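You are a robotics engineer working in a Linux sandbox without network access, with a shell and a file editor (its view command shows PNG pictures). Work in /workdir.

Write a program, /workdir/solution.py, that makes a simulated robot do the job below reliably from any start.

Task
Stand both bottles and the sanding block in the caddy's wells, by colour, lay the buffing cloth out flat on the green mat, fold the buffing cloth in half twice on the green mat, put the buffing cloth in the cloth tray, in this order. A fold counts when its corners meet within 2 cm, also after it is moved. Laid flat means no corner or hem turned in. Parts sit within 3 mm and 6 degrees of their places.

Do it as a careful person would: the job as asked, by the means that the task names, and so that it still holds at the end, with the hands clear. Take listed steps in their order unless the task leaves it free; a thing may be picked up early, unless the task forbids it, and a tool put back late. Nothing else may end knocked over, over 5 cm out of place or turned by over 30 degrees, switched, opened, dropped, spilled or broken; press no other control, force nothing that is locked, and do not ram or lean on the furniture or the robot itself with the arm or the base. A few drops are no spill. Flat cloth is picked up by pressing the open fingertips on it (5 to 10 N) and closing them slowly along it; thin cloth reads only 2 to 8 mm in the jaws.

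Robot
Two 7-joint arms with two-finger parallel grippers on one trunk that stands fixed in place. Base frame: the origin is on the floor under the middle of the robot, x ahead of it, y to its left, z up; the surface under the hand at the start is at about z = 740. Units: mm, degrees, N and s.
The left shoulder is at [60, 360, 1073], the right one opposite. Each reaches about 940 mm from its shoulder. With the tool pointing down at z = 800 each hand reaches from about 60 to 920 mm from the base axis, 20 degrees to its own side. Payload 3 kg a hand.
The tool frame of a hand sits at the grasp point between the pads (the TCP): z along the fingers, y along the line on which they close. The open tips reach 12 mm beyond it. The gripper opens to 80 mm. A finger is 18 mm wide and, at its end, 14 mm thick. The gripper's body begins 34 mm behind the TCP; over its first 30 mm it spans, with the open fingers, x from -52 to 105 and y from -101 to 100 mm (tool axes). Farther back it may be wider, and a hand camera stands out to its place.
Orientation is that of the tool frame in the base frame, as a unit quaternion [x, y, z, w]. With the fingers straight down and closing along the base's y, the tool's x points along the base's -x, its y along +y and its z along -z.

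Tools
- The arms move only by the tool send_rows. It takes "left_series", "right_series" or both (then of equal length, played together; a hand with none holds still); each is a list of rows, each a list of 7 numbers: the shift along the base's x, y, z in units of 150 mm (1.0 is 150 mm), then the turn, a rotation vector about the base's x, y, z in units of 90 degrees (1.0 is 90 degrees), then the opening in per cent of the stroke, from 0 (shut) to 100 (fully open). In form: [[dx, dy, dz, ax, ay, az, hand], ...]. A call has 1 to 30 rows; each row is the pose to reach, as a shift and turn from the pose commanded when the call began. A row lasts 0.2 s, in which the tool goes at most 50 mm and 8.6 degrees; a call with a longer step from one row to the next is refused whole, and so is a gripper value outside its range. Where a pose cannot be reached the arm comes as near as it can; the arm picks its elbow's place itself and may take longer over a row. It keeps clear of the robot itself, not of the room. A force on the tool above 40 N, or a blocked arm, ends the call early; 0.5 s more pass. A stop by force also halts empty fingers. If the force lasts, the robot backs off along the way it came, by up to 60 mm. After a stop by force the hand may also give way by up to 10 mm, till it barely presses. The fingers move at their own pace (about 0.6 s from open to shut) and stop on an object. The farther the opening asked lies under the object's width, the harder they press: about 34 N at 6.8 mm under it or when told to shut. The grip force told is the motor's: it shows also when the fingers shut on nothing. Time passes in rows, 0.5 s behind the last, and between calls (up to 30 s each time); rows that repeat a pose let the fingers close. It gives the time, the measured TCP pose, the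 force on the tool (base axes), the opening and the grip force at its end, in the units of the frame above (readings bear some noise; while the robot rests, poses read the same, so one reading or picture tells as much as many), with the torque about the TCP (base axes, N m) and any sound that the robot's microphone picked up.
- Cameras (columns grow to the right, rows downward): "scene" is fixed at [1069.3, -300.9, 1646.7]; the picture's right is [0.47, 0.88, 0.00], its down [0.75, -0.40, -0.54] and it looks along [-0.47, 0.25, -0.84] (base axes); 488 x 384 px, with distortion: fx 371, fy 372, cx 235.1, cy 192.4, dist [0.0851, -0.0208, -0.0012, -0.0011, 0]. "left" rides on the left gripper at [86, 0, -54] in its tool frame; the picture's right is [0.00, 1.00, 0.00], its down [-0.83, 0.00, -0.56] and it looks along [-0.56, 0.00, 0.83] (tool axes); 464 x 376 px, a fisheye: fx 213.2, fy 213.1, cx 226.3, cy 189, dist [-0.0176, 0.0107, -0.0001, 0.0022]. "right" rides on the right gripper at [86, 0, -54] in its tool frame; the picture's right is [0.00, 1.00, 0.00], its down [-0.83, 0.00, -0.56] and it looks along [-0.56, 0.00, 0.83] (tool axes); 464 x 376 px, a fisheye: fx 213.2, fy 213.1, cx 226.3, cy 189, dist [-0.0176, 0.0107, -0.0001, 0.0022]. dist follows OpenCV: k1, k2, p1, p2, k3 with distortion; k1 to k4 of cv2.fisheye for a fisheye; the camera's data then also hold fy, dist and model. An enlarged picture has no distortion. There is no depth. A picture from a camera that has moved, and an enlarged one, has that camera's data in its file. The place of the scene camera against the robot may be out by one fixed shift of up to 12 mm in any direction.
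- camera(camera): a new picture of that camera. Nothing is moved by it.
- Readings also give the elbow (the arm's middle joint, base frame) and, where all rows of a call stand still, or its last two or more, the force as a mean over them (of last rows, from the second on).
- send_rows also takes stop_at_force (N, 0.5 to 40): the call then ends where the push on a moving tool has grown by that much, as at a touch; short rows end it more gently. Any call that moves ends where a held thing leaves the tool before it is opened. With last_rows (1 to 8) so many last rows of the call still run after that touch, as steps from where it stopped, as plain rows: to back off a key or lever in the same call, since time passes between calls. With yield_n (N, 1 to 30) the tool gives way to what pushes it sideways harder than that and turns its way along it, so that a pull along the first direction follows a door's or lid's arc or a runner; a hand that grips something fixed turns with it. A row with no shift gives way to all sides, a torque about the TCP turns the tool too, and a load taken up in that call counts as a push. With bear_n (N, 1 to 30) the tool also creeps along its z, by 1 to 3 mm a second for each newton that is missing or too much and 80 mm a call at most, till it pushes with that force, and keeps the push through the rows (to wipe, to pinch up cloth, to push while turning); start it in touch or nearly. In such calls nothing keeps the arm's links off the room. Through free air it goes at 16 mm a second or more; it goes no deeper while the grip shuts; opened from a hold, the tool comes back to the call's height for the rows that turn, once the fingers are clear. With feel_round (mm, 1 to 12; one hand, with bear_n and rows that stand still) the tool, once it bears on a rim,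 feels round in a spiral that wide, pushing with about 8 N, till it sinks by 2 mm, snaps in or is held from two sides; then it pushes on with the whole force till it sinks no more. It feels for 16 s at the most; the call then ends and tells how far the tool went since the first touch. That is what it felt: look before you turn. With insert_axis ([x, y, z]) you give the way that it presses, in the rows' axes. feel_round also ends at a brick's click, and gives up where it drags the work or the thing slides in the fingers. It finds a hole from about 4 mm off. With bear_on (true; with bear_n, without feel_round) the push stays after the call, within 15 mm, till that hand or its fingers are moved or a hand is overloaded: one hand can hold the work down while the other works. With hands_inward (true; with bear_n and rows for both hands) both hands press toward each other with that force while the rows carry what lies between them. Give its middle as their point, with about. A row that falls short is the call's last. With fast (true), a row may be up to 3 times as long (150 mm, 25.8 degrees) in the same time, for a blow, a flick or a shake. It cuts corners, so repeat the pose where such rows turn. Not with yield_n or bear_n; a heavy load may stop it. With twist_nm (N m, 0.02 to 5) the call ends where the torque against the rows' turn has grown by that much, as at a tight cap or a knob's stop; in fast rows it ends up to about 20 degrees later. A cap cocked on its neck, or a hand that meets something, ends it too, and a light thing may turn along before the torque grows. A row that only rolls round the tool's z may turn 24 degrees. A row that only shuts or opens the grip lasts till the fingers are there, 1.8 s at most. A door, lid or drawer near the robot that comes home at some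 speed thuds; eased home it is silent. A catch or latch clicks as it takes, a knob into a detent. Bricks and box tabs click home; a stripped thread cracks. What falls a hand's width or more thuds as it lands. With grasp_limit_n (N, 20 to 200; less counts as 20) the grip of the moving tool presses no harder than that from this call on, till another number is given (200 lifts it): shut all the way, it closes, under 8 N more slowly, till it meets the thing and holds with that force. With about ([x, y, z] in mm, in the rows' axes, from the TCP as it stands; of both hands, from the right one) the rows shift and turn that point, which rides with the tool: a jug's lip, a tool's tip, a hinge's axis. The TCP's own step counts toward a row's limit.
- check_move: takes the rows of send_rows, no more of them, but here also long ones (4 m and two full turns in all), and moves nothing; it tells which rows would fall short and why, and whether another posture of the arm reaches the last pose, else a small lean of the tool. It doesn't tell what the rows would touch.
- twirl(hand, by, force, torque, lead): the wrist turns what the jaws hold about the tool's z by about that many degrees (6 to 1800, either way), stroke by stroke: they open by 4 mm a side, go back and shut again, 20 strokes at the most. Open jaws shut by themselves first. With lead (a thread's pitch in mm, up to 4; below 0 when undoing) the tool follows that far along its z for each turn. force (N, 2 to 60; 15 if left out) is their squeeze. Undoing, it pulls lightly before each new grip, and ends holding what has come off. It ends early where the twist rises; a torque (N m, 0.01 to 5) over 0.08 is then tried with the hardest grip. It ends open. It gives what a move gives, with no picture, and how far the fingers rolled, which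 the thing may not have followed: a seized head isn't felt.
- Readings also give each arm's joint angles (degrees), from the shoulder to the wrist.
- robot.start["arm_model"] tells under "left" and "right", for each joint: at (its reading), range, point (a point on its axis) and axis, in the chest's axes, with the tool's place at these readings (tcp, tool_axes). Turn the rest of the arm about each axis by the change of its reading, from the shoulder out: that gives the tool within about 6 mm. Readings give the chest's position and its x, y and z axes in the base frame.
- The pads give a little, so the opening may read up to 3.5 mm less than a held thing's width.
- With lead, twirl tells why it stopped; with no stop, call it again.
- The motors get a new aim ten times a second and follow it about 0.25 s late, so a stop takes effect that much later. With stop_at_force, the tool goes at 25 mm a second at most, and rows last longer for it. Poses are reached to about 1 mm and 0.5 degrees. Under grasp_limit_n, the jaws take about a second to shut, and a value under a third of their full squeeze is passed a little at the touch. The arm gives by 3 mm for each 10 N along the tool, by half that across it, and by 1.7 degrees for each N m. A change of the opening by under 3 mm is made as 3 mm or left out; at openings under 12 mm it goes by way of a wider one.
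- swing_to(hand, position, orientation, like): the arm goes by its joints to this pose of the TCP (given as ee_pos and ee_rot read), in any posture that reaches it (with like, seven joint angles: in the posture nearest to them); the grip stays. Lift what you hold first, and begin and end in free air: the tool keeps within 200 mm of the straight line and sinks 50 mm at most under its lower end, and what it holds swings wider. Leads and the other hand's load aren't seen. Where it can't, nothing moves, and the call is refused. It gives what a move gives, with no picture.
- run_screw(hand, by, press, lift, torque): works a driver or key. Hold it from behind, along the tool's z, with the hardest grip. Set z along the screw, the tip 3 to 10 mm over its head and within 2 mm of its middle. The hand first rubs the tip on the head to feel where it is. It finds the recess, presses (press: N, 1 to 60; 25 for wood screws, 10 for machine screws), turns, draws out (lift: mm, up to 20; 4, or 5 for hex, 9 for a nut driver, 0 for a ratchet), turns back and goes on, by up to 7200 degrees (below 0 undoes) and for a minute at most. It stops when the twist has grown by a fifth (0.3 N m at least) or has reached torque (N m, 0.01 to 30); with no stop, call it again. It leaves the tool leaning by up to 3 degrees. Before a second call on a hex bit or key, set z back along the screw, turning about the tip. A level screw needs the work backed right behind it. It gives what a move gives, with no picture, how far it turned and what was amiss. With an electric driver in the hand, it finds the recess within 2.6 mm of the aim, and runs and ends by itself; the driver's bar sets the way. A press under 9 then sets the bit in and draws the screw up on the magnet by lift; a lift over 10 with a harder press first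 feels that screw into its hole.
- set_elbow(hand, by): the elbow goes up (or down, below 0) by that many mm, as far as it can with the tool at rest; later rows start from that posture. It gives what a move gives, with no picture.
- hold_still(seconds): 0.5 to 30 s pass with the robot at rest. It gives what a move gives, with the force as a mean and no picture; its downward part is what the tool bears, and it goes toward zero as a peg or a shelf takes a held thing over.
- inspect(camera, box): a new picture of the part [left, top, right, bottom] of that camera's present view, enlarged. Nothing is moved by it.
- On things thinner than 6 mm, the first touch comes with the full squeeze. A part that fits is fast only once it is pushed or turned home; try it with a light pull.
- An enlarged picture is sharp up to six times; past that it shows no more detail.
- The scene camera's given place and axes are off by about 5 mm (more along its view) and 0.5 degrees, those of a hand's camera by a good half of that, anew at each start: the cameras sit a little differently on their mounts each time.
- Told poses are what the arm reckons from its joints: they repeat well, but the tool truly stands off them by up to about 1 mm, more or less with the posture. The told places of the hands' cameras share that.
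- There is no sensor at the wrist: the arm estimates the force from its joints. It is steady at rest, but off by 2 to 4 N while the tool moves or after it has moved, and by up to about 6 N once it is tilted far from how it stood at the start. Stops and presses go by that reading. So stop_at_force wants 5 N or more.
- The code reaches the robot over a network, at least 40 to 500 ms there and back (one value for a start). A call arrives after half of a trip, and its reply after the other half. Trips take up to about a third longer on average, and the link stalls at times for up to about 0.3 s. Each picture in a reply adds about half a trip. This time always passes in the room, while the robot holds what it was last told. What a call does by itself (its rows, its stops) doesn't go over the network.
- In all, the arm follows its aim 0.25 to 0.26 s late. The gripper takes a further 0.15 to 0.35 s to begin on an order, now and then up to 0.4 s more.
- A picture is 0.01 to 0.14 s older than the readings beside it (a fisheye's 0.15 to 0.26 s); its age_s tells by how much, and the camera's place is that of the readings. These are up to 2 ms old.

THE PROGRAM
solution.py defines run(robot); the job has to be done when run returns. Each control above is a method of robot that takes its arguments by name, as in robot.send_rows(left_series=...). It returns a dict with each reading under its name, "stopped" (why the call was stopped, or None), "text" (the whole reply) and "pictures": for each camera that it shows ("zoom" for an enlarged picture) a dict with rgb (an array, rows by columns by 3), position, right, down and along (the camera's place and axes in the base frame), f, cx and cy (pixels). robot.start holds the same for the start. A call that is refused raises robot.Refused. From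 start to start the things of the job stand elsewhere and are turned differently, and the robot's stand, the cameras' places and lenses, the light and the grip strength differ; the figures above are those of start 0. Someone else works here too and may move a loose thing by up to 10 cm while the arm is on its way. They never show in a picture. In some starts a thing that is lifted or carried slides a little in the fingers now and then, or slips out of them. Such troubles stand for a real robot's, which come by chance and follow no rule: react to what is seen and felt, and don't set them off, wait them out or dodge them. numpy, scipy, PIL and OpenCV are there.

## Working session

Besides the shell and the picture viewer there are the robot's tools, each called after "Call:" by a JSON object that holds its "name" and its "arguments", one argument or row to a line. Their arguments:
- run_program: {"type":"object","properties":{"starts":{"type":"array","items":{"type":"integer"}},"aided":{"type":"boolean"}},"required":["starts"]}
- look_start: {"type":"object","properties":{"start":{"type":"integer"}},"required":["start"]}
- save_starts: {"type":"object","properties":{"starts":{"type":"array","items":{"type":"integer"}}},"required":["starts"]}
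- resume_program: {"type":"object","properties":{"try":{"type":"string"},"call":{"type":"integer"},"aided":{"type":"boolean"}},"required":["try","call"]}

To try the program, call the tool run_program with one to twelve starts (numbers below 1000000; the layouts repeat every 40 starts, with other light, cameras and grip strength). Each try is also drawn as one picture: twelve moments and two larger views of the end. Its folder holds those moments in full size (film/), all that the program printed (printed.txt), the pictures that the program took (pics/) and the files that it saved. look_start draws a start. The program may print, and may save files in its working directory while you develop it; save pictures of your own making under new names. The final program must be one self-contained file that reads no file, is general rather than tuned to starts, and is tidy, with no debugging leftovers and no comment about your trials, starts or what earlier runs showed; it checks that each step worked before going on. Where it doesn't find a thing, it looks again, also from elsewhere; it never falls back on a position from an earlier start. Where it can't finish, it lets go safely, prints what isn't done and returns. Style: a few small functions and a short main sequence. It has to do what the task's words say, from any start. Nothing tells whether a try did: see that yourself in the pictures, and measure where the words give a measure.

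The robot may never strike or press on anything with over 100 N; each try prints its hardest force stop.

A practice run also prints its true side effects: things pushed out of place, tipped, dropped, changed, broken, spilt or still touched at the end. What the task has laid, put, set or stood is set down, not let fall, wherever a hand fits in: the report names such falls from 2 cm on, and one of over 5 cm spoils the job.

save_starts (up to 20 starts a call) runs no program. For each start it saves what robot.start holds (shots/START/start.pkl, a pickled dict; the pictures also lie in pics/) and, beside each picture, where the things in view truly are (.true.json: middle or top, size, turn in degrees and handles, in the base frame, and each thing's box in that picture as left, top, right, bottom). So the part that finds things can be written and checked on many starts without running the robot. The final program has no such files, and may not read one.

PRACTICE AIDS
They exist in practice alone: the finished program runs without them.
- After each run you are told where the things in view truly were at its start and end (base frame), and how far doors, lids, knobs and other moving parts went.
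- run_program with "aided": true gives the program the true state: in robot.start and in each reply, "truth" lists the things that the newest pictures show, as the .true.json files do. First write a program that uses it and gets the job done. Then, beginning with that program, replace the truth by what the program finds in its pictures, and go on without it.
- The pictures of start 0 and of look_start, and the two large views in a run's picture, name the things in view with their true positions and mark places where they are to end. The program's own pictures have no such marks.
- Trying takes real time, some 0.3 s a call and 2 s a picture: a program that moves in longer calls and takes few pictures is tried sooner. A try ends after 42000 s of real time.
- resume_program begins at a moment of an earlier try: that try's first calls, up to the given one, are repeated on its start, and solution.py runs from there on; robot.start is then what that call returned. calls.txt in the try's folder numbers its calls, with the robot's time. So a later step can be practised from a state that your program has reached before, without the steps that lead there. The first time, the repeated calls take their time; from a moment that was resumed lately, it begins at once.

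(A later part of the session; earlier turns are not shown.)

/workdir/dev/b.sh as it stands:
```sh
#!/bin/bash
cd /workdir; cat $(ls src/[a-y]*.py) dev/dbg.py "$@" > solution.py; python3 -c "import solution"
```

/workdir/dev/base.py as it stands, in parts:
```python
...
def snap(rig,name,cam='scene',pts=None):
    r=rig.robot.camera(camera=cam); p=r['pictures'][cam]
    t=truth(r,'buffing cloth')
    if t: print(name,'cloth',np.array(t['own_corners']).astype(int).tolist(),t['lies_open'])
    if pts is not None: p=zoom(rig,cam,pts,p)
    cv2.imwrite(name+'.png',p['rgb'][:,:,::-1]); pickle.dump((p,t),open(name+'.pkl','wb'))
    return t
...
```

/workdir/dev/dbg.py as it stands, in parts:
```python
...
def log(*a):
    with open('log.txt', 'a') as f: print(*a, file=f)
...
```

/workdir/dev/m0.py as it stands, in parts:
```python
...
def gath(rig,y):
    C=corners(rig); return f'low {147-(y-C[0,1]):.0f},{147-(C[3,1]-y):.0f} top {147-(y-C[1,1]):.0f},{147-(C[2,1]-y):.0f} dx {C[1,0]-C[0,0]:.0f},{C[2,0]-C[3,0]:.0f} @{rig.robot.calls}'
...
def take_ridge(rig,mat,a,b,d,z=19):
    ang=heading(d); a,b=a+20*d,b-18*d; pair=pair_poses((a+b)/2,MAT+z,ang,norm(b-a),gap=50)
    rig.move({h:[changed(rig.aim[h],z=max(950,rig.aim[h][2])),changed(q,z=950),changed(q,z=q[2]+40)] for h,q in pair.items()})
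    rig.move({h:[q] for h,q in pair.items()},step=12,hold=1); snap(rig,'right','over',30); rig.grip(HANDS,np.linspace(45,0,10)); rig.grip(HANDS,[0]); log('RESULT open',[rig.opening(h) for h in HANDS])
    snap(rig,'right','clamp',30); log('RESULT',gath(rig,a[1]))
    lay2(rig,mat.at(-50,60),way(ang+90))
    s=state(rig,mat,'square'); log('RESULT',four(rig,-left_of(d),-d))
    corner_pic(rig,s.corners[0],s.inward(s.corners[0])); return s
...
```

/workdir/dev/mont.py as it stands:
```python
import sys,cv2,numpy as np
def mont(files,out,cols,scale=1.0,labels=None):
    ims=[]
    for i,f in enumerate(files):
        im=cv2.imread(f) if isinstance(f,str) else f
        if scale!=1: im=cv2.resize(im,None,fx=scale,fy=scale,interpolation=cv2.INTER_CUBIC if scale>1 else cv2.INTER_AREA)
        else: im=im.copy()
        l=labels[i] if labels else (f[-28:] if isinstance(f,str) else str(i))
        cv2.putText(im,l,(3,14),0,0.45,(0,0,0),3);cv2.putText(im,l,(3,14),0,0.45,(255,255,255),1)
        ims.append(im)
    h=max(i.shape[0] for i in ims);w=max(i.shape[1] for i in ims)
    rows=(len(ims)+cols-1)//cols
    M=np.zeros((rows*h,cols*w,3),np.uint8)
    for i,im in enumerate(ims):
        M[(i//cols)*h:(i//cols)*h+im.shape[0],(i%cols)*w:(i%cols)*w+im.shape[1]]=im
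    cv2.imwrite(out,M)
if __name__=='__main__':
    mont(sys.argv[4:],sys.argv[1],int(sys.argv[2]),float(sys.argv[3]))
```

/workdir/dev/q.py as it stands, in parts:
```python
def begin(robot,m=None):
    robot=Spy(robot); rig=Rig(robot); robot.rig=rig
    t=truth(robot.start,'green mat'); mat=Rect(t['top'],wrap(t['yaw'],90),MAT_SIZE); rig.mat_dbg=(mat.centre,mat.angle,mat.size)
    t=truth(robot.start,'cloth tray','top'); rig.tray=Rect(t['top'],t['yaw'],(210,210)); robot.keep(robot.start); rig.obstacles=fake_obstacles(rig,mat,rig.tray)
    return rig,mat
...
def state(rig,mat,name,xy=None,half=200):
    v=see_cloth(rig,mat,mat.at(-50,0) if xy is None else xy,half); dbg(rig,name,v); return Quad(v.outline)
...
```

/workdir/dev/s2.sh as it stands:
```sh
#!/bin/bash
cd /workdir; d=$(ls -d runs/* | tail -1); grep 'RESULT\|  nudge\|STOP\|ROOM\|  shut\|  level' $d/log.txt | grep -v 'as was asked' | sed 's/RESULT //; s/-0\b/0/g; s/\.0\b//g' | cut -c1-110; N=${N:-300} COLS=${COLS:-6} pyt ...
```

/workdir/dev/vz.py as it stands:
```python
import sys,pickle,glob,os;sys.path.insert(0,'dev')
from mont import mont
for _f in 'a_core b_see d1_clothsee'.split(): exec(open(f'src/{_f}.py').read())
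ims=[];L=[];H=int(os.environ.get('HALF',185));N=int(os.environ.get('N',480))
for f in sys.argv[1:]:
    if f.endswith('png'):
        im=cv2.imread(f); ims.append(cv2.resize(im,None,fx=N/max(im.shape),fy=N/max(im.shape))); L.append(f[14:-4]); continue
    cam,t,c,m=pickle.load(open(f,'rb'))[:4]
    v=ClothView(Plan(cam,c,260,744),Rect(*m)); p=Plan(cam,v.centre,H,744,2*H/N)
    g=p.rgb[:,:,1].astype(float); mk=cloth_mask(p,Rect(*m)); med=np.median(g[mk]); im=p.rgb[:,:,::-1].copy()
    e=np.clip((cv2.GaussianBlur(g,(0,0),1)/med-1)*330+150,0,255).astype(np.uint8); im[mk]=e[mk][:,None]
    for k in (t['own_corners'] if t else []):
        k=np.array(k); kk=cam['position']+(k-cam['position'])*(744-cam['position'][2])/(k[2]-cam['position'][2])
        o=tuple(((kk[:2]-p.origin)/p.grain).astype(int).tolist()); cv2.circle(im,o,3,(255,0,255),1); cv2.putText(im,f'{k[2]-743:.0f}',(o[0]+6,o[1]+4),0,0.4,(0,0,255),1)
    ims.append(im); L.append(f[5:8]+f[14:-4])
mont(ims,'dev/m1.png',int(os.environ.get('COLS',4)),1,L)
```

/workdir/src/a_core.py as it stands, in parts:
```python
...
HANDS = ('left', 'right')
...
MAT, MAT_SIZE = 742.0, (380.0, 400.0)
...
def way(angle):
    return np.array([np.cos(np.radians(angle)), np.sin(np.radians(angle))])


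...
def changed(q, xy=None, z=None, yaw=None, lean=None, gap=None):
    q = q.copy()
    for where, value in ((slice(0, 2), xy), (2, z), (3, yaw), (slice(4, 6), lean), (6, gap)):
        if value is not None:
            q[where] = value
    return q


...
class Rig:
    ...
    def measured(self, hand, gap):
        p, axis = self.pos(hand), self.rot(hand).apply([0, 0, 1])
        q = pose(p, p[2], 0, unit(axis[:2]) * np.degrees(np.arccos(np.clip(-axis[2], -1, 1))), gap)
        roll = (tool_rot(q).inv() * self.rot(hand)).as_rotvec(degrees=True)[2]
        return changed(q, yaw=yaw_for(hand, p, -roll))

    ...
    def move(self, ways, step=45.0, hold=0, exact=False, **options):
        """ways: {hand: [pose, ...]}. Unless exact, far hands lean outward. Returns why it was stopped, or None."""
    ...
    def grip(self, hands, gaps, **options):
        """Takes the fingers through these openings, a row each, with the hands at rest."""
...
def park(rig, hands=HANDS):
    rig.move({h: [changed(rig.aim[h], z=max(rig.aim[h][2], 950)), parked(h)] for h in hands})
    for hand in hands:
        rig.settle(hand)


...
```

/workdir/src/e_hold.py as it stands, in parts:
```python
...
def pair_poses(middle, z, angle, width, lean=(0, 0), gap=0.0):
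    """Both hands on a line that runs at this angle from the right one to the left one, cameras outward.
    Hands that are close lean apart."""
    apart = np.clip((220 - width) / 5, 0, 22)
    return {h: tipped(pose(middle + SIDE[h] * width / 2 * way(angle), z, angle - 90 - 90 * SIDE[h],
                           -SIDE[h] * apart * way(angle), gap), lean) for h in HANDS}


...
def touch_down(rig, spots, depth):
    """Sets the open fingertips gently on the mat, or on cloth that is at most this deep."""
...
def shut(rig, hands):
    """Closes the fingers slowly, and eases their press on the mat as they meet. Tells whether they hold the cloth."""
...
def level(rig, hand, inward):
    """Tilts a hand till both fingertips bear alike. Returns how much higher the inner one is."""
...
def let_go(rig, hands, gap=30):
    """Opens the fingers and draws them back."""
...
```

Call:
{"name": "resume_program", "arguments": {
  "try": "125_start0",
  "call": 111,
  "aided": true
}}

```text
start 0: the program ran to its end; ended at 361 s after 41 calls; force stops 0; side effects: none; picture: runs/139_start0/film.png
truly, at the start (base frame, mm): polish bottle middle [852.0, -316.0, 790.0], turned -155.0 degrees; sealant bottle middle [525.0, -319.0, 786.0], turned 58.0 degrees; sanding block middle [676.0, -437.0, 763.0], turned -91.0 degrees; buffing cloth middle [568.0, 45.0, 763.0], its own corners [[608.0, -19.0, 743.0], [663.0, 52.0, 767.0], [519.0, 28.0, 743.0], [504.0, -41.0, 753.0]], 22% lying open; green mat top [609.0, -15.0, 742.0], turned 90.0 degrees; cloth tray top [691.0, 353.0, 744.0], turned 73.0 degrees; polishing caddy middle [680.0, -285.0, 754.0], turned -180.0 degrees; red plug middle [583.0, -530.0, 746.0], turned 90.0 degrees; right lamp cluster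 middle [485.0, -601.0, 804.0], turned 90.0 degrees; red plug middle [583.0, -580.0, 746.0], turned 90.0 degrees; red test lead middle [702.0, -555.0, 742.0]; cloth tray middle [691.0, 353.0, 752.0], turned 73.0 degrees; blue plug middle [583.0, -630.0, 746.0], turned 90.0 degrees; blue plug middle [583.0, -680.0, 746.0], turned 90.0 degrees
truly, at the end (base frame, mm): polish bottle middle [852.0, -316.0, 790.0], turned -155.0 degrees; sealant bottle middle [525.0, -319.0, 786.0], turned 58.0 degrees; sanding block middle [676.0, -437.0, 763.0], turned -91.0 degrees; buffing cloth middle [562.0, -34.0, 746.0], its own corners [[501.0, -117.0, 744.0], [494.0, -101.0, 745.0], [484.0, -89.0, 743.0], [489.0, -107.0, 743.0]], 27% lying open; green mat top [609.0, -15.0, 742.0], turned 90.0 degrees; cloth tray top [691.0, 353.0, 744.0], turned 73.0 degrees; polishing caddy middle [680.0, -285.0, 754.0], turned -180.0 degrees; red plug middle [583.0, -530.0, 746.0], turned 90.0 degrees; right lamp cluster middle [485.0, -601.0, 804.0], turned 90.0 degrees
```

```bash
cd /workdir; COLS=5 N=280 dev/s2.sh 'ridge|over|squ'; cp dev/m1.png dev/m2.png; cat > dev/m2.py <<'E'
def run(robot):
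    rig,mat=begin(robot); rig.side=1
    a,b,d=np.array([443,-15.5]),np.array([591,-15.5]),np.array([1.,0]); far,nr='left','right'; gap=56
    pair=pair_poses((a+22*d+b-10*d)/2,MAT,0,116,gap=gap)
    touch_down(rig,pair,3)
    for h in HANDS: level(rig,h,way(90))
    rig.grip([far],np.linspace(gap-3,25,12))
    if not shut(rig,[far]): return
    q=rig.aim[far]; P=lambda S:[changed(q,xy=q[:2]+r*d,z=MAT+h,lean=t*d) for r,h,t in S]
    rig.move({far:P([(-1,22,-12),(-5,42,0)])},step=8,hold=1); snap(rig,nr,'pin',0); log('RESULT',gath(rig,a[1]))
    p=rig.measured(nr,gap); rig.move({nr:[changed(p,z=p[2]+15),changed(p,xy=p[:2]+[-50,-20],z=p[2]+50),changed(p,xy=p[:2]+[-50,-250],z=p[2]+120)]},step=15); park(rig,[nr])
    rig.move({far:P([(15,45,5),(15,22,-15)])},step=8,hold=1); let_go(rig,[far],14); a,b=a+15*d,b+15*d
    state(rig,mat,'ridge'); log('RESULT',gath(rig,a[1]))
    take_ridge(rig,mat,a,b,d,21)
E
dev/b.sh dev/q.py dev/m0.py dev/m2.py
```

```text
  level left 0.5
  level left 0.6
  level left 0.21
  STOP call 15 stopped in row 3 (left hand): the held thing left the tool; the commanded pose is now the measu
  shut [1.7] call 16
low 16,16 top 24,28 dx 4,1 @22
open [3.2, 3.4]
low 14,16 top 26,30 dx 4,0 @28
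hang [[505, -152, 753], [501, -152, 773], [488, -133, 772], [493, -144, 755]]
laid -8,11,-3 -17,7,-1 -28,18,-3 => (33, 33) @32
-10,12,-1 -16,7,1 -28,17,-1 => (33, 33) @39
```

Call:
{"name": "resume_program", "arguments": {
  "try": "125_start0",
  "call": 111,
  "aided": true
}}

```text
start 0: the program ran to its end; ended at 380 s after 53 calls; force stops 0; side effects: none; picture: runs/140_start0/film.png
truly, at the start (base frame, mm): polish bottle middle [852.0, -316.0, 790.0], turned -155.0 degrees; sealant bottle middle [525.0, -319.0, 786.0], turned 58.0 degrees; sanding block middle [676.0, -437.0, 763.0], turned -91.0 degrees; buffing cloth middle [568.0, 45.0, 763.0], its own corners [[608.0, -19.0, 743.0], [663.0, 52.0, 767.0], [519.0, 28.0, 743.0], [504.0, -41.0, 753.0]], 22% lying open; green mat top [609.0, -15.0, 742.0], turned 90.0 degrees; cloth tray top [691.0, 353.0, 744.0], turned 73.0 degrees; polishing caddy middle [680.0, -285.0, 754.0], turned -180.0 degrees; red plug middle [583.0, -530.0, 746.0], turned 90.0 degrees; right lamp cluster middle [485.0, -601.0, 804.0], turned 90.0 degrees; red plug middle [583.0, -580.0, 746.0], turned 90.0 degrees; red test lead middle [702.0, -555.0, 742.0]; cloth tray middle [691.0, 353.0, 752.0], turned 73.0 degrees; blue plug middle [583.0, -630.0, 746.0], turned 90.0 degrees; blue plug middle [583.0, -680.0, 746.0], turned 90.0 degrees
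truly, at the end (base frame, mm): polish bottle middle [852.0, -316.0, 790.0], turned -155.0 degrees; sealant bottle middle [525.0, -319.0, 786.0], turned 58.0 degrees; sanding block middle [676.0, -437.0, 763.0], turned -91.0 degrees; buffing cloth middle [560.0, -36.0, 746.0], its own corners [[497.0, -117.0, 746.0], [490.0, -99.0, 745.0], [485.0, -97.0, 743.0], [493.0, -114.0, 743.0]], 27% lying open; green mat top [609.0, -15.0, 742.0], turned 90.0 degrees; cloth tray top [691.0, 353.0, 744.0], turned 73.0 degrees; polishing caddy middle [680.0, -285.0, 754.0], turned -180.0 degrees; red plug middle [583.0, -530.0, 746.0], turned 90.0 degrees; right lamp cluster middle [485.0, -601.0, 804.0], turned 90.0 degrees
```

```bash
cd /workdir; COLS=3 N=280 dev/s2.sh 'ridge|over|squ'; N=260 COLS=6 python3 dev/vz.py $(ls runs/139*/d*_{ridge,over,square}.p* runs/140*/d*_{ridge,over,square}.p*)
```

```text
  level left 0.85
  level left 0.43
  level left 0.4
  level right 0.76
  level right 0.3
  shut [1.7] call 22
low 0,0 top 4,4 dx 0,-2 @24
low 10,12 top 14,20 dx 2,-3 @35
open [3.6, 3.4]
low 12,14 top 28,28 dx -4,-5 @41
hang [[506, -152, 751], [502, -152, 770], [487, -135, 768], [500, -145, 751]]
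laid -3,3,-8 -18,7,-3 -20,12,-8 => (23, 25) @45
-3,4,-3 -18,7,-1 -20,12,-3 => (23, 24) @51
```

View /workdir/dev/m1.png

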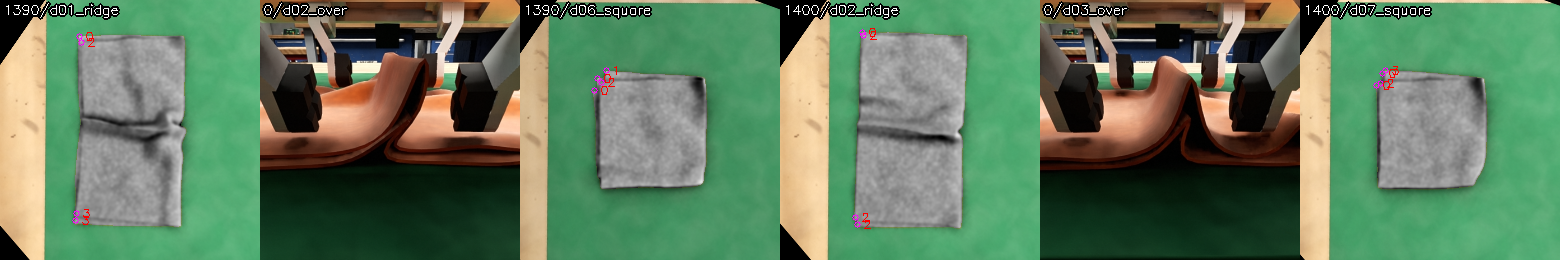

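```bash
cd /workdir; wc -l src/*.py dev/m0.py dev/m1.py dev/m2.py dev/q.py dev/dbg.py; cat src/a_core.py src/e_hold.py
```

```text
   293 src/a_core.py
   186 src/b_see.py
   212 src/c1_partsee.py
   204 src/c2_parts.py
   158 src/d1_clothsee.py
    80 src/d2_stack.py
   207 src/e_hold.py
   217 src/f_spread.py
   219 src/g_fold.py
    51 src/h_main.py
    99 dev/m0.py
    20 dev/m1.py
    14 dev/m2.py
    43 dev/q.py
    71 dev/dbg.py
  2074 total
import itertools
from functools import partial

import cv2
import numpy as np
from scipy import ndimage, optimize
from scipy.spatial.transform import Rotation as Rot

HANDS = ('left', 'right')
SIDE = {'left': 1, 'right': -1}
OTHER = {'left': 'right', 'right': 'left'}
SHOULDER = {h: np.array([60.0, 360.0 * SIDE[h], 1073.0]) for h in HANDS}
UPPER_ARM, FOREARM = 327.0, 393.0
ARM_SPAN = 703.0        # shoulder to wrist, a little short of the stretched arm
TIP = 12.0              # fingertips beyond the TCP
BENCH = 740.0
MAT, MAT_SIZE = 742.0, (380.0, 400.0)
CLOTH = 296.0           # side of the square cloth
HALF = CLOTH / 2
TRAY_SIZE, TRAY_FLOOR, TRAY_RIM = 210.0, 744.0, 765.0
CLEAR = 1190.0          # TCP height above everything on the bench
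LENS = np.array([86.0, 0.0, -54.0])     # hand camera in the tool frame
BODY = np.array([[(-23, -102, -105), (23, 102, -34)],       # boxes round the gripper, its camera and the wrist
                 [(-53, -24, -105), (105, 24, -49)], [(-62, -62, -280), (62, 62, -105)]])


class Failed(Exception):
    """A step could not be done."""


def require(condition, problem):
    if not condition:
        raise Failed(problem)


# ---------------------------------------------------------------- geometry

def first(entry):
    return entry[0]


def norm(v):
    return float(np.linalg.norm(v))


def unit(v):
    return np.asarray(v, float) / (norm(v) + 1e-9)


def wrap(angle, period=360):
    return (angle + period / 2) % period - period / 2


def heading(v):
    return float(np.degrees(np.arctan2(v[1], v[0])))


def way(angle):
    return np.array([np.cos(np.radians(angle)), np.sin(np.radians(angle))])


def left_of(v):
    return np.array([-v[1], v[0]])


class Rect:
    """A rectangle on the bench; its axis u points away from the robot, v to the left."""

    def __init__(self, centre, angle, size):
        quarter = round(angle / 90)
        self.centre, self.angle = np.asarray(centre[:2], float), angle - 90 * quarter
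        self.size = np.array(size[::-1] if quarter % 2 else size, float)
        self.axes = np.array([way(self.angle), way(self.angle + 90)])

    def at(self, u, v):
        return self.centre + np.array([u, v]) @ self.axes

    def local(self, xy):
        return (np.asarray(xy) - self.centre) @ self.axes.T

    def inset(self, xy):
        """How far inside the border points lie."""
        return (self.size / 2 - np.abs(self.local(xy))).min(-1)


def pose(xy, z, yaw=0.0, lean=(0, 0), gap=80.0):
    """A hand's pose: place, turn about the vertical, the way the fingers lean (degrees), opening."""
    return np.array([xy[0], xy[1], z, yaw, lean[0], lean[1], gap], float)


def changed(q, xy=None, z=None, yaw=None, lean=None, gap=None):
    q = q.copy()
    for where, value in ((slice(0, 2), xy), (2, z), (3, yaw), (slice(4, 6), lean), (6, gap)):
        if value is not None:
            q[where] = value
    return q


def tool_rot(q):
    return (Rot.from_rotvec([q[5], -q[4], 0], degrees=True) * Rot.from_euler('z', q[3], degrees=True)
            * Rot.from_quat([0, 1, 0, 0]))


def finger_way(q):
    tilt = np.radians(np.hypot(q[4], q[5]))
    return np.array([*unit(q[4:6]) * np.sin(tilt), -np.cos(tilt)])


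def outward(hand, xy):
    return unit(np.asarray(xy[:2]) - SHOULDER[hand][:2])


def nearer_hand(xy):
    return 'left' if xy[1] > 0 else 'right'


def stretch(hand, q):
    """Distance from the shoulder to the wrist that a pose needs."""
    axis = finger_way(q)
    v = q[:3] - 207 * axis - SHOULDER[hand]
    along = v @ axis
    return float(np.hypot(along, norm(v - along * axis) - 88))


def wrist_bend(hand, q):
    """Angle between the forearm and the fingers; near zero the wrist would have to spin round."""
    lean = q[4:6] @ outward(hand, q)
    wrist = [norm(q[:2] - SHOULDER[hand][:2]), q[2] - SHOULDER[hand][2]] + 207 * way(90 + lean) - 88 * way(lean)
    cosine = (norm(wrist) ** 2 + FOREARM ** 2 - UPPER_ARM ** 2) / (2 * norm(wrist) * FOREARM)
    return 78 + heading(wrist) - np.degrees(np.arccos(min(cosine, 1))) - lean


def body_height(q):
    """How high the lowest point of the hand, fingers apart, is over the bench."""
    return q[2] - BENCH + (BODY * tool_rot(q).as_matrix()[2]).min(1).sum(1).min()


def leaned_out(hand, q, span=ARM_SPAN):
    """The pose with the fingers leaning outward as far as the arm's length calls for, and lifted if it has to be."""
    best = q
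    for extra in range(1, 60):
        if stretch(hand, best) <= span:
            break
        trial = changed(q, lean=q[4:6] + extra * outward(hand, q))
        if stretch(hand, trial) > stretch(hand, best):
            break
        best = trial
    return q if best is q else changed(best, z=q[2] + max(0, 8 - body_height(best)))


def easy_yaw(hand, xy):
    """The yaw at which the last joint is in the middle of its range."""
    return heading(outward(hand, xy)) - 45 * SIDE[hand]


def yaw_for(hand, xy, yaw, period=360):
    return easy_yaw(hand, xy) + wrap(yaw - easy_yaw(hand, xy), period)


def clearance(q, points):
    """How near the hand comes to any of the points and, fingers apart, to the bench."""
    local = (points - q[:3]) @ tool_rot(q).as_matrix()
    local[:, 1] = np.abs(local[:, 1])
    pad = q[6] / 2
    boxes = np.array([[(-9, pad, -12), (9, pad + 15, TIP)], [(-12, pad, -34), (12, pad + 28, -12)], *BODY])
    outside = np.maximum(boxes[:, None, 0] - local, local - boxes[:, None, 1])
    return float(min(body_height(q), (np.linalg.norm(np.maximum(outside, 0), axis=2) + np.minimum(outside.max(2), 0)).min()))


def awkwardness(hand, q, obstacles):
    """A cost that is small for a roomy pose in easy reach, and over 100 for one that cannot be taken."""
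    room, far = clearance(q, obstacles), stretch(hand, q)
    twist = abs(q[3] - easy_yaw(hand, q))
    return (max(0, 20 - room) + 30 * max(0, 6 - room) + 0.2 * max(0, far - ARM_SPAN + 25) + 20 * max(0, far - ARM_SPAN)
            + 0.02 * twist + 4 * max(0, twist - 140) + 2 * max(0, 18 - wrist_bend(hand, q)))


# ---------------------------------------------------------------- the arms

def row(position, rotation, q):
    """The row that takes a hand from a position and rotation to a pose."""
    return [*((q[:3] - position) / 150).tolist(), *((tool_rot(q) * rotation.inv()).as_rotvec(degrees=True) / 90).tolist(),
            float(np.clip(q[6] / 0.8, 0, 100))]


class Rig:
    """Moves the hands through absolute poses and keeps the newest readings."""

    def __init__(self, robot):
        self.robot = robot
        self.read = robot.start
        self.mount = {h: np.zeros(6) for h in HANDS}
        self.obstacles = np.zeros((1, 3))
        self.aim = {h: self.measured(h, min(self.opening(h), 80.0)) for h in HANDS}

    def pos(self, hand):
        return np.array(self.read[hand + '_ee_pos'], float)

    def rot(self, hand):
        return Rot.from_quat(self.read[hand + '_ee_rot'])

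    def opening(self, hand):
        return float(self.read[hand + '_opening'])

    def measured(self, hand, gap):
        p, axis = self.pos(hand), self.rot(hand).apply([0, 0, 1])
        q = pose(p, p[2], 0, unit(axis[:2]) * np.degrees(np.arccos(np.clip(-axis[2], -1, 1))), gap)
        roll = (tool_rot(q).inv() * self.rot(hand)).as_rotvec(degrees=True)[2]
        return changed(q, yaw=yaw_for(hand, p, -roll))

    def trace(self, ways, step, span):
        """Poses, one a row, along straight lines through each hand's waypoints."""
        now = {h: self.measured(h, self.aim[h][6]) for h in ways}
        rows = {h: [] for h in ways}
        for i in range(max(len(w) for w in ways.values())):
            goal = {h: w[min(i, len(w) - 1)] for h, w in ways.items()}
            part = np.linspace(0, 1, 41)
            fine = {h: np.array([leaned_out(h, now[h] + (goal[h] - now[h]) * t, span) if t else now[h] for t in part])
                    for h in ways}
            cost = np.full(40, 1e-4)
            for path in fine.values():
                d = np.diff(path, axis=0)
                turn = np.hypot(d[:, 3], np.hypot(d[:, 4], d[:, 5])) + 0.3 * np.hypot(d[:, 4], d[:, 5])
                cost = np.maximum(cost, np.maximum(np.linalg.norm(d[:, :3], axis=1) / step, turn / 7.8))
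            run = np.r_[0, np.cumsum(cost)]
            marks = np.linspace(0, run[-1], int(np.ceil(run[-1])) + 1)[1:]
            for h, path in fine.items():
                rows[h] += list(np.array([np.interp(marks, run, column) for column in path.T]).T)
                now[h] = path[-1]
        return rows

    def move(self, ways, step=45.0, hold=0, exact=False, **options):
        """ways: {hand: [pose, ...]}. Unless exact, far hands lean outward. Returns why it was stopped, or None."""
        rows = {h: r + [r[-1]] * hold for h, r in self.trace(ways, step, np.inf if exact else ARM_SPAN).items()}
        for h in ways:
            least = min(1, clearance(self.measured(h, self.aim[h][6]), self.obstacles) - 1)
            if min(clearance(q, self.obstacles) for q in rows[h]) < least:
                log('  NO ROOM', h, min(rows[h], key=lambda q: clearance(q, self.obstacles)).round().tolist())
                return 'no room'
        base = {h: (self.pos(h), self.rot(h)) for h in ways}
        self.aim.update({h: w[-1].copy() for h, w in ways.items()})
        for begin in range(0, len(next(iter(rows.values()))), 30):
            series = {}
            for h in ways:
                part, (p, r) = rows[h][begin:begin + 30], base[h]
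                series[h + '_series'] = [row(p, r, q) for q in part]
                base[h] = (part[-1][:3], tool_rot(part[-1]))
            self.read = self.robot.send_rows(**series, **options)
            if self.read['stopped'] or any(norm(self.pos(h) - base[h][0]) > 9 for h in ways):
                return self.read['stopped'] or 'out of reach'
        return None

    def rise(self, hand, z):
        return self.move({hand: [changed(self.measured(hand, self.aim[hand][6]), z=z)]}, step=25, exact=True)

    def settle(self, hand, elbow=0):
        """In free air, swings an arm that is wound up or short of its aim into a plain posture,
        with the elbow this far inward."""
        joints, q = self.read[hand + '_joint angles'], leaned_out(hand, self.aim[hand])
        if abs(joints[2] + elbow) > 18 or abs(joints[4]) > 80 or norm(self.pos(hand) - q[:3]) > 9:
            out = heading(outward(hand, q))
            plain = [elbow - SIDE[hand] * out, joints[1], -elbow, joints[3], 0, 70, float(SIDE[hand] * (q[3] - out))]
            t = self.read['t']  # DBG
            try:
                self.read = self.robot.swing_to(hand=hand, position=q[:3].tolist(),
                                                orientation=tool_rot(q).as_quat().tolist(), like=plain)
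            except self.robot.Refused:
                self.aim[hand] = self.measured(hand, q[6])
            log('settle', hand, joints, '->', self.read[hand + '_joint angles'], round(self.read['t'] - t, 1), self.read['stopped'])

    def grip(self, hands, gaps, **options):
        """Takes the fingers through these openings, a row each, with the hands at rest."""
        rows = [[0, 0, 0, 0, 0, 0, float(g / 0.8)] for g in gaps]
        self.read = self.robot.send_rows(**{h + '_series': rows for h in hands}, **options)
        for h in hands:
            self.aim[h][6] = gaps[-1]
        return self.read['stopped']


def parked(hand):
    return pose((440, 420 * SIDE[hand]), CLEAR)


def park(rig, hands=HANDS):
    rig.move({h: [changed(rig.aim[h], z=max(rig.aim[h][2], 950)), parked(h)] for h in hands})
    for hand in hands:
        rig.settle(hand)


def make_way(rig, hand):
    """Parks the other hand, unless it is parked."""
    if norm(rig.aim[OTHER[hand]][:3] - parked(OTHER[hand])[:3]) > 1:
        park(rig, [OTHER[hand]])


# ---------------------------------------------------------------- holding the cloth

FINGER = 13.0           # thickness of a fingertip
SHY = 5.0               # a scoop's outer fingertip lands this far off the edge


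LEVEL_PRESS = 14


def holds(rig, hands):
    return all(rig.opening(h) > 0.8 for h in hands)


def tipped(q, lean):
    """The pose with the whole hand turned about a level axis."""
    turned_to = Rot.from_rotvec([lean[1], -lean[0], 0], degrees=True) * tool_rot(q)
    axis = turned_to.apply([0, 0, 1])
    q = changed(q, lean=unit(axis[:2]) * np.degrees(np.arccos(np.clip(-axis[2], -1, 1))))
    return changed(q, yaw=q[3] - (tool_rot(q).inv() * turned_to).as_rotvec(degrees=True)[2])


def resting(q, floor):
    """The pose at the height at which the lowest edge of the fingertips is on a floor."""
    return changed(q, z=floor + np.abs(tool_rot(q).as_matrix()[2]) @ [9, q[6] / 2 + FINGER, TIP])


def pair_poses(middle, z, angle, width, lean=(0, 0), gap=0.0):
    """Both hands on a line that runs at this angle from the right one to the left one, cameras outward.
    Hands that are close lean apart."""
    apart = np.clip((220 - width) / 5, 0, 22)
    return {h: tipped(pose(middle + SIDE[h] * width / 2 * way(angle), z, angle - 90 - 90 * SIDE[h],
                           -SIDE[h] * apart * way(angle), gap), lean) for h in HANDS}


def strain(poses, obstacles, exact=False):
    """The awkwardness of one hand's pose or of both, with what it costs to have one hand behind the other."""
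    taken = {h: q if exact else leaned_out(h, q) for h, q in poses.items()}
    cost = sum(awkwardness(h, q, obstacles) + 0.3 * norm(q[4:6] - poses[h][4:6]) + q[2] - poses[h][2]
               for h, q in taken.items())
    if len(poses) > 1:
        left, right = poses['left'], poses['right']
        limit = 98 - 0.085 * (left[0] + right[0] - 1200) - 0.03 * (left[2] - MAT)
        cost += 0.16 * max(0, abs(wrap(heading(left - right) - 90)) + 28 - limit) ** 2
    return cost


def carry(rig, stations, **how):
    """Takes the holding hands through stations of poses. Tells whether they got there with the cloth."""
    stopped = rig.move({h: [s[h] for s in stations] for h in stations[0]}, **{'step': 30, **how})
    return not stopped and holds(rig, stations[0])


def swing(middle, angle, goal, goal_angle, z, width):
    return [pair_poses(middle + (goal - middle) * t, z, angle + (goal_angle - angle) * t, width)
            for t in np.linspace(0, 1, 2 + int(abs(goal_angle - angle) / 8))]


def touch_down(rig, spots, depth):
    """Sets the open fingertips gently on the mat, or on cloth that is at most this deep."""
    for h in spots:
        make_way(rig, h)
    if (rig.move({h: [changed(rig.aim[h], z=max(rig.aim[h][2], 950)), changed(q, z=950)] for h, q in spots.items()})
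            or rig.move({h: [resting(q, MAT + 70), resting(q, MAT + depth + 14), resting(q, MAT + depth + 4)]
                         for h, q in spots.items()}, step=30, exact=True)):
        return False
    for h, q in spots.items():
        rig.move({h: [resting(q, MAT - 1.5)]}, step=1.4, exact=True, stop_at_force=12)
    for h, q in spots.items():
        rig.grip([h], [q[6]] * 2, bear_n=7)
    log('  pressed', [(round(float(rig.pos(h)[2] - resting(q, MAT)[2]), 1), rig.read[h + '_ft_force'][2], round(float(rig.rot(h).inv().apply(rig.read[h + '_moment'])[0]), 2)) for h, q in spots.items()])
    return True


def shut(rig, hands):
    """Closes the fingers slowly, and eases their press on the mat as they meet. Tells whether they hold the cloth."""
    for _ in range(3):
        gap = min(rig.opening(h) for h in hands)
        if gap < 22 or not rig.grip(hands, np.linspace(gap - 6, 12, int(gap / 7))):
            break
    rig.read = rig.robot.send_rows(**{h + '_series': [[0, 0, up / 150, 0, 0, 0, 0] for up in (1, 2, 2, 2.5, 3, 3)]
                                      for h in hands}, grasp_limit_n=30)
    if rig.read['stopped']:
        rig.grip(hands, [0])
    for h in hands:
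        rig.aim[h] = rig.measured(h, 0)
    log('  shut', [rig.opening(h) for h in hands], 'call', rig.robot.calls)
    return holds(rig, hands)


def pinch(rig, spots, depth):
    """Presses the open fingertips on the cloth and closes them along it, which raises a ridge in its top layer."""
    return touch_down(rig, spots, depth) and shut(rig, spots)


def scooping(q, inward, depth, gap):
    """From the pose in which the fingers end shut: the one at this opening that has the inner fingertip
    on cloth of this depth and the outer one on the mat."""
    slope = depth / (FINGER + max(gap, 20))
    q = tipped(changed(q, xy=q[:2] - gap / 2 * inward, gap=gap), np.degrees(slope) * inward)
    return changed(q, z=MAT + depth - slope * gap / 2 + np.abs(tool_rot(q).as_matrix()[2]) @ [9, 0, TIP])


def level(rig, hand, inward):
    """Tilts a hand till both fingertips bear alike. Returns how much higher the inner one is."""
    gap = rig.aim[hand][6]
    for _ in range(5):
        rig.grip([hand], [gap] * 3, bear_n=LEVEL_PRESS)
        force = np.array(rig.read[hand + '_ft_force'])
        moment = 1000 * np.array(rig.read[hand + '_moment']) + np.cross([0, 0, TIP], force)
        bias = moment[:2] @ left_of(inward) / max(force[2], 3) / (gap + FINGER) * 2
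        log('  level', hand, round(bias, 2))
        if abs(bias) < 0.42:
            break
        turn = 0.7 * np.clip(bias, -1, 1) * left_of(inward) / 90
        rig.read = rig.robot.send_rows(**{hand + '_series': [[0, 0, 0, *turn.tolist(), 0, gap / 0.8]]})
    axis = rig.rot(hand).apply([0, 1, 0])
    return axis[2] * np.sign(axis[:2] @ inward) * (gap + FINGER)


def slide(rig, paths, ease=0.0):
    """Takes hands that press on the cloth through poses, counted from where they are. The fingers lag, so they are a row ahead."""
    rig.read = rig.robot.send_rows(**{
        h + '_series': [row(path[0][:3], tool_rot(path[0]), changed(a, z=a[2] + ease, gap=b[6]))
                        for a, b in zip(path, path[1:] + path[-1:])] for h, path in paths.items()})
    for h, path in paths.items():
        rig.aim[h] = rig.measured(h, path[-1][6])


def scoop(rig, spots, inward, depth, gap):
    """Takes all layers at an edge: the inner fingertip pins them while the outer one gathers them along the mat."""
    if not touch_down(rig, {h: scooping(q, inward, depth, gap) for h, q in spots.items()}, 3):
        return False
    depths = {h: level(rig, h, inward) for h in spots}
    log('  depth', np.round(list(depths.values()), 1), gap)
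    slide(rig, {h: [scooping(q, inward, depths[h], g) for g in np.linspace(gap, 12, int(gap / 4))] for h, q in spots.items()}, 1.5)
    return shut(rig, spots)


def scoop_old(rig, spots, inward, depth, gap):
    paths = {h: [scooping(q, inward, depth, g) for g in np.linspace(gap, 12, int(gap / 5))] for h, q in spots.items()}
    if not touch_down(rig, {h: path[0] for h, path in paths.items()}, 3):
        return False
    log('  depth old', gap)
    rig.read = rig.robot.send_rows(**{h + '_series': [row(path[0][:3], tool_rot(path[0]), q) for q in path[1:]]
                                      for h, path in paths.items()})
    return shut(rig, spots)


def smooth(rig, edge, inward, depth):
    """Unrolls an edge that is curled up: the inner fingertip pins the cloth while the outer one sweeps out over it."""
    def sweep(hand, turn, tilt):
        q = pose(pin, 0, yaw_for(hand, pin, heading(inward) + turn), tilt * left_of(inward))
        path = [resting(tipped(changed(q, xy=pin - gap / 2 * inward, gap=gap), -2.3 * inward), MAT) for gap in np.linspace(12, 78, 10)]
        cost = max(awkwardness(hand, p, rig.obstacles) for p in path[::3]) + abs(tilt) + 5 * (hand != nearer_hand(pin))
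        return cost, hand, path

    pin = edge + 70 * inward
    cost, hand, path = min(itertools.starmap(sweep, itertools.product(HANDS, (90, -90), (0, 15, -15, 30, -30))), key=first)
    log('  smooth', hand, edge.round(), round(cost))
    if cost < 140:
        if touch_down(rig, {hand: path[0]}, depth + 3):
            slide(rig, {hand: path})
        rig.rise(hand, MAT + 70)


def nudge(rig, xy, inward, shift, floor):
    """Slides the cloth at a point near a corner along under the shut fingertips."""
    shift = shift * min(1, 35 / norm(shift))
    options = [(awkwardness(h, q, rig.obstacles) + tilt + turn % 180 / 9 + 9 * (h != nearer_hand(xy)), h, q)
               for h in HANDS for turn in range(0, 360, 90) for tilt in (0, 15, 30)
               for q in [resting(pose(xy, 0, yaw_for(h, xy, heading(inward) + turn), tilt * outward(h, xy), 0), floor)]]
    _, hand, q = min(options, key=lambda o: o[0] + 0.02 * abs(o[2][3] - rig.aim[o[1]][3]))
    make_way(rig, hand)
    if not (rig.move({hand: [changed(rig.aim[hand], z=max(rig.aim[hand][2], 900)), changed(q, z=900)]})
            or rig.move({hand: [changed(q, z=q[2] + 30), changed(q, z=q[2] + 9)]}, step=30, hold=1, exact=True)):
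        f0 = rig.read[hand + '_ft_force'][2]  # DBG
        rig.move({hand: [changed(q, z=q[2] + 1)]}, step=0.9, exact=True, stop_at_force=5)
        log('  nudge', shift.round(), round(rig.pos(hand)[2] - q[2], 1), f0, rig.read[hand + '_ft_force'][2])
        slide(rig, {hand: [changed(q, xy=xy + t * shift) for t in np.linspace(0, 1, 4 + int(norm(shift) / 4))]}, -1)
    rig.rise(hand, floor + 80)
    rig.aim[hand][6] = 80


def let_go(rig, hands, gap=30):
    """Opens the fingers and draws them back."""
    gap = max(gap, *(rig.aim[h][6] for h in hands))
    rig.grip(hands, [gap, gap])
    ways = {}
    for h in hands:
        q = rig.measured(h, gap)
        q[:3] -= 40 * finger_way(q)
        ways[h] = [q, changed(q, z=q[2] + 60)]
    rig.move(ways, step=25)


def put_down(rig, mat):
    """Lowers whatever still hangs in a hand onto the mat and lets go."""
    for hand in sorted(HANDS, key=lambda h: (holds(rig, [h]), h == nearer_hand(mat.centre))):
        if rig.aim[hand][6] < 1:
            q = rig.measured(hand, 0)
            if holds(rig, [hand]) and q[2] > MAT + 60 and rig.aim[OTHER[hand]][6] > 1:
                park(rig, [OTHER[hand]])
                q = changed(q, xy=mat.at(*np.clip(mat.local(q[:2]), -80, 40)), lean=(0, 0))
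                rig.move({hand: [q, changed(q, z=MAT + 60)]}, step=30)
            let_go(rig, [hand])
```

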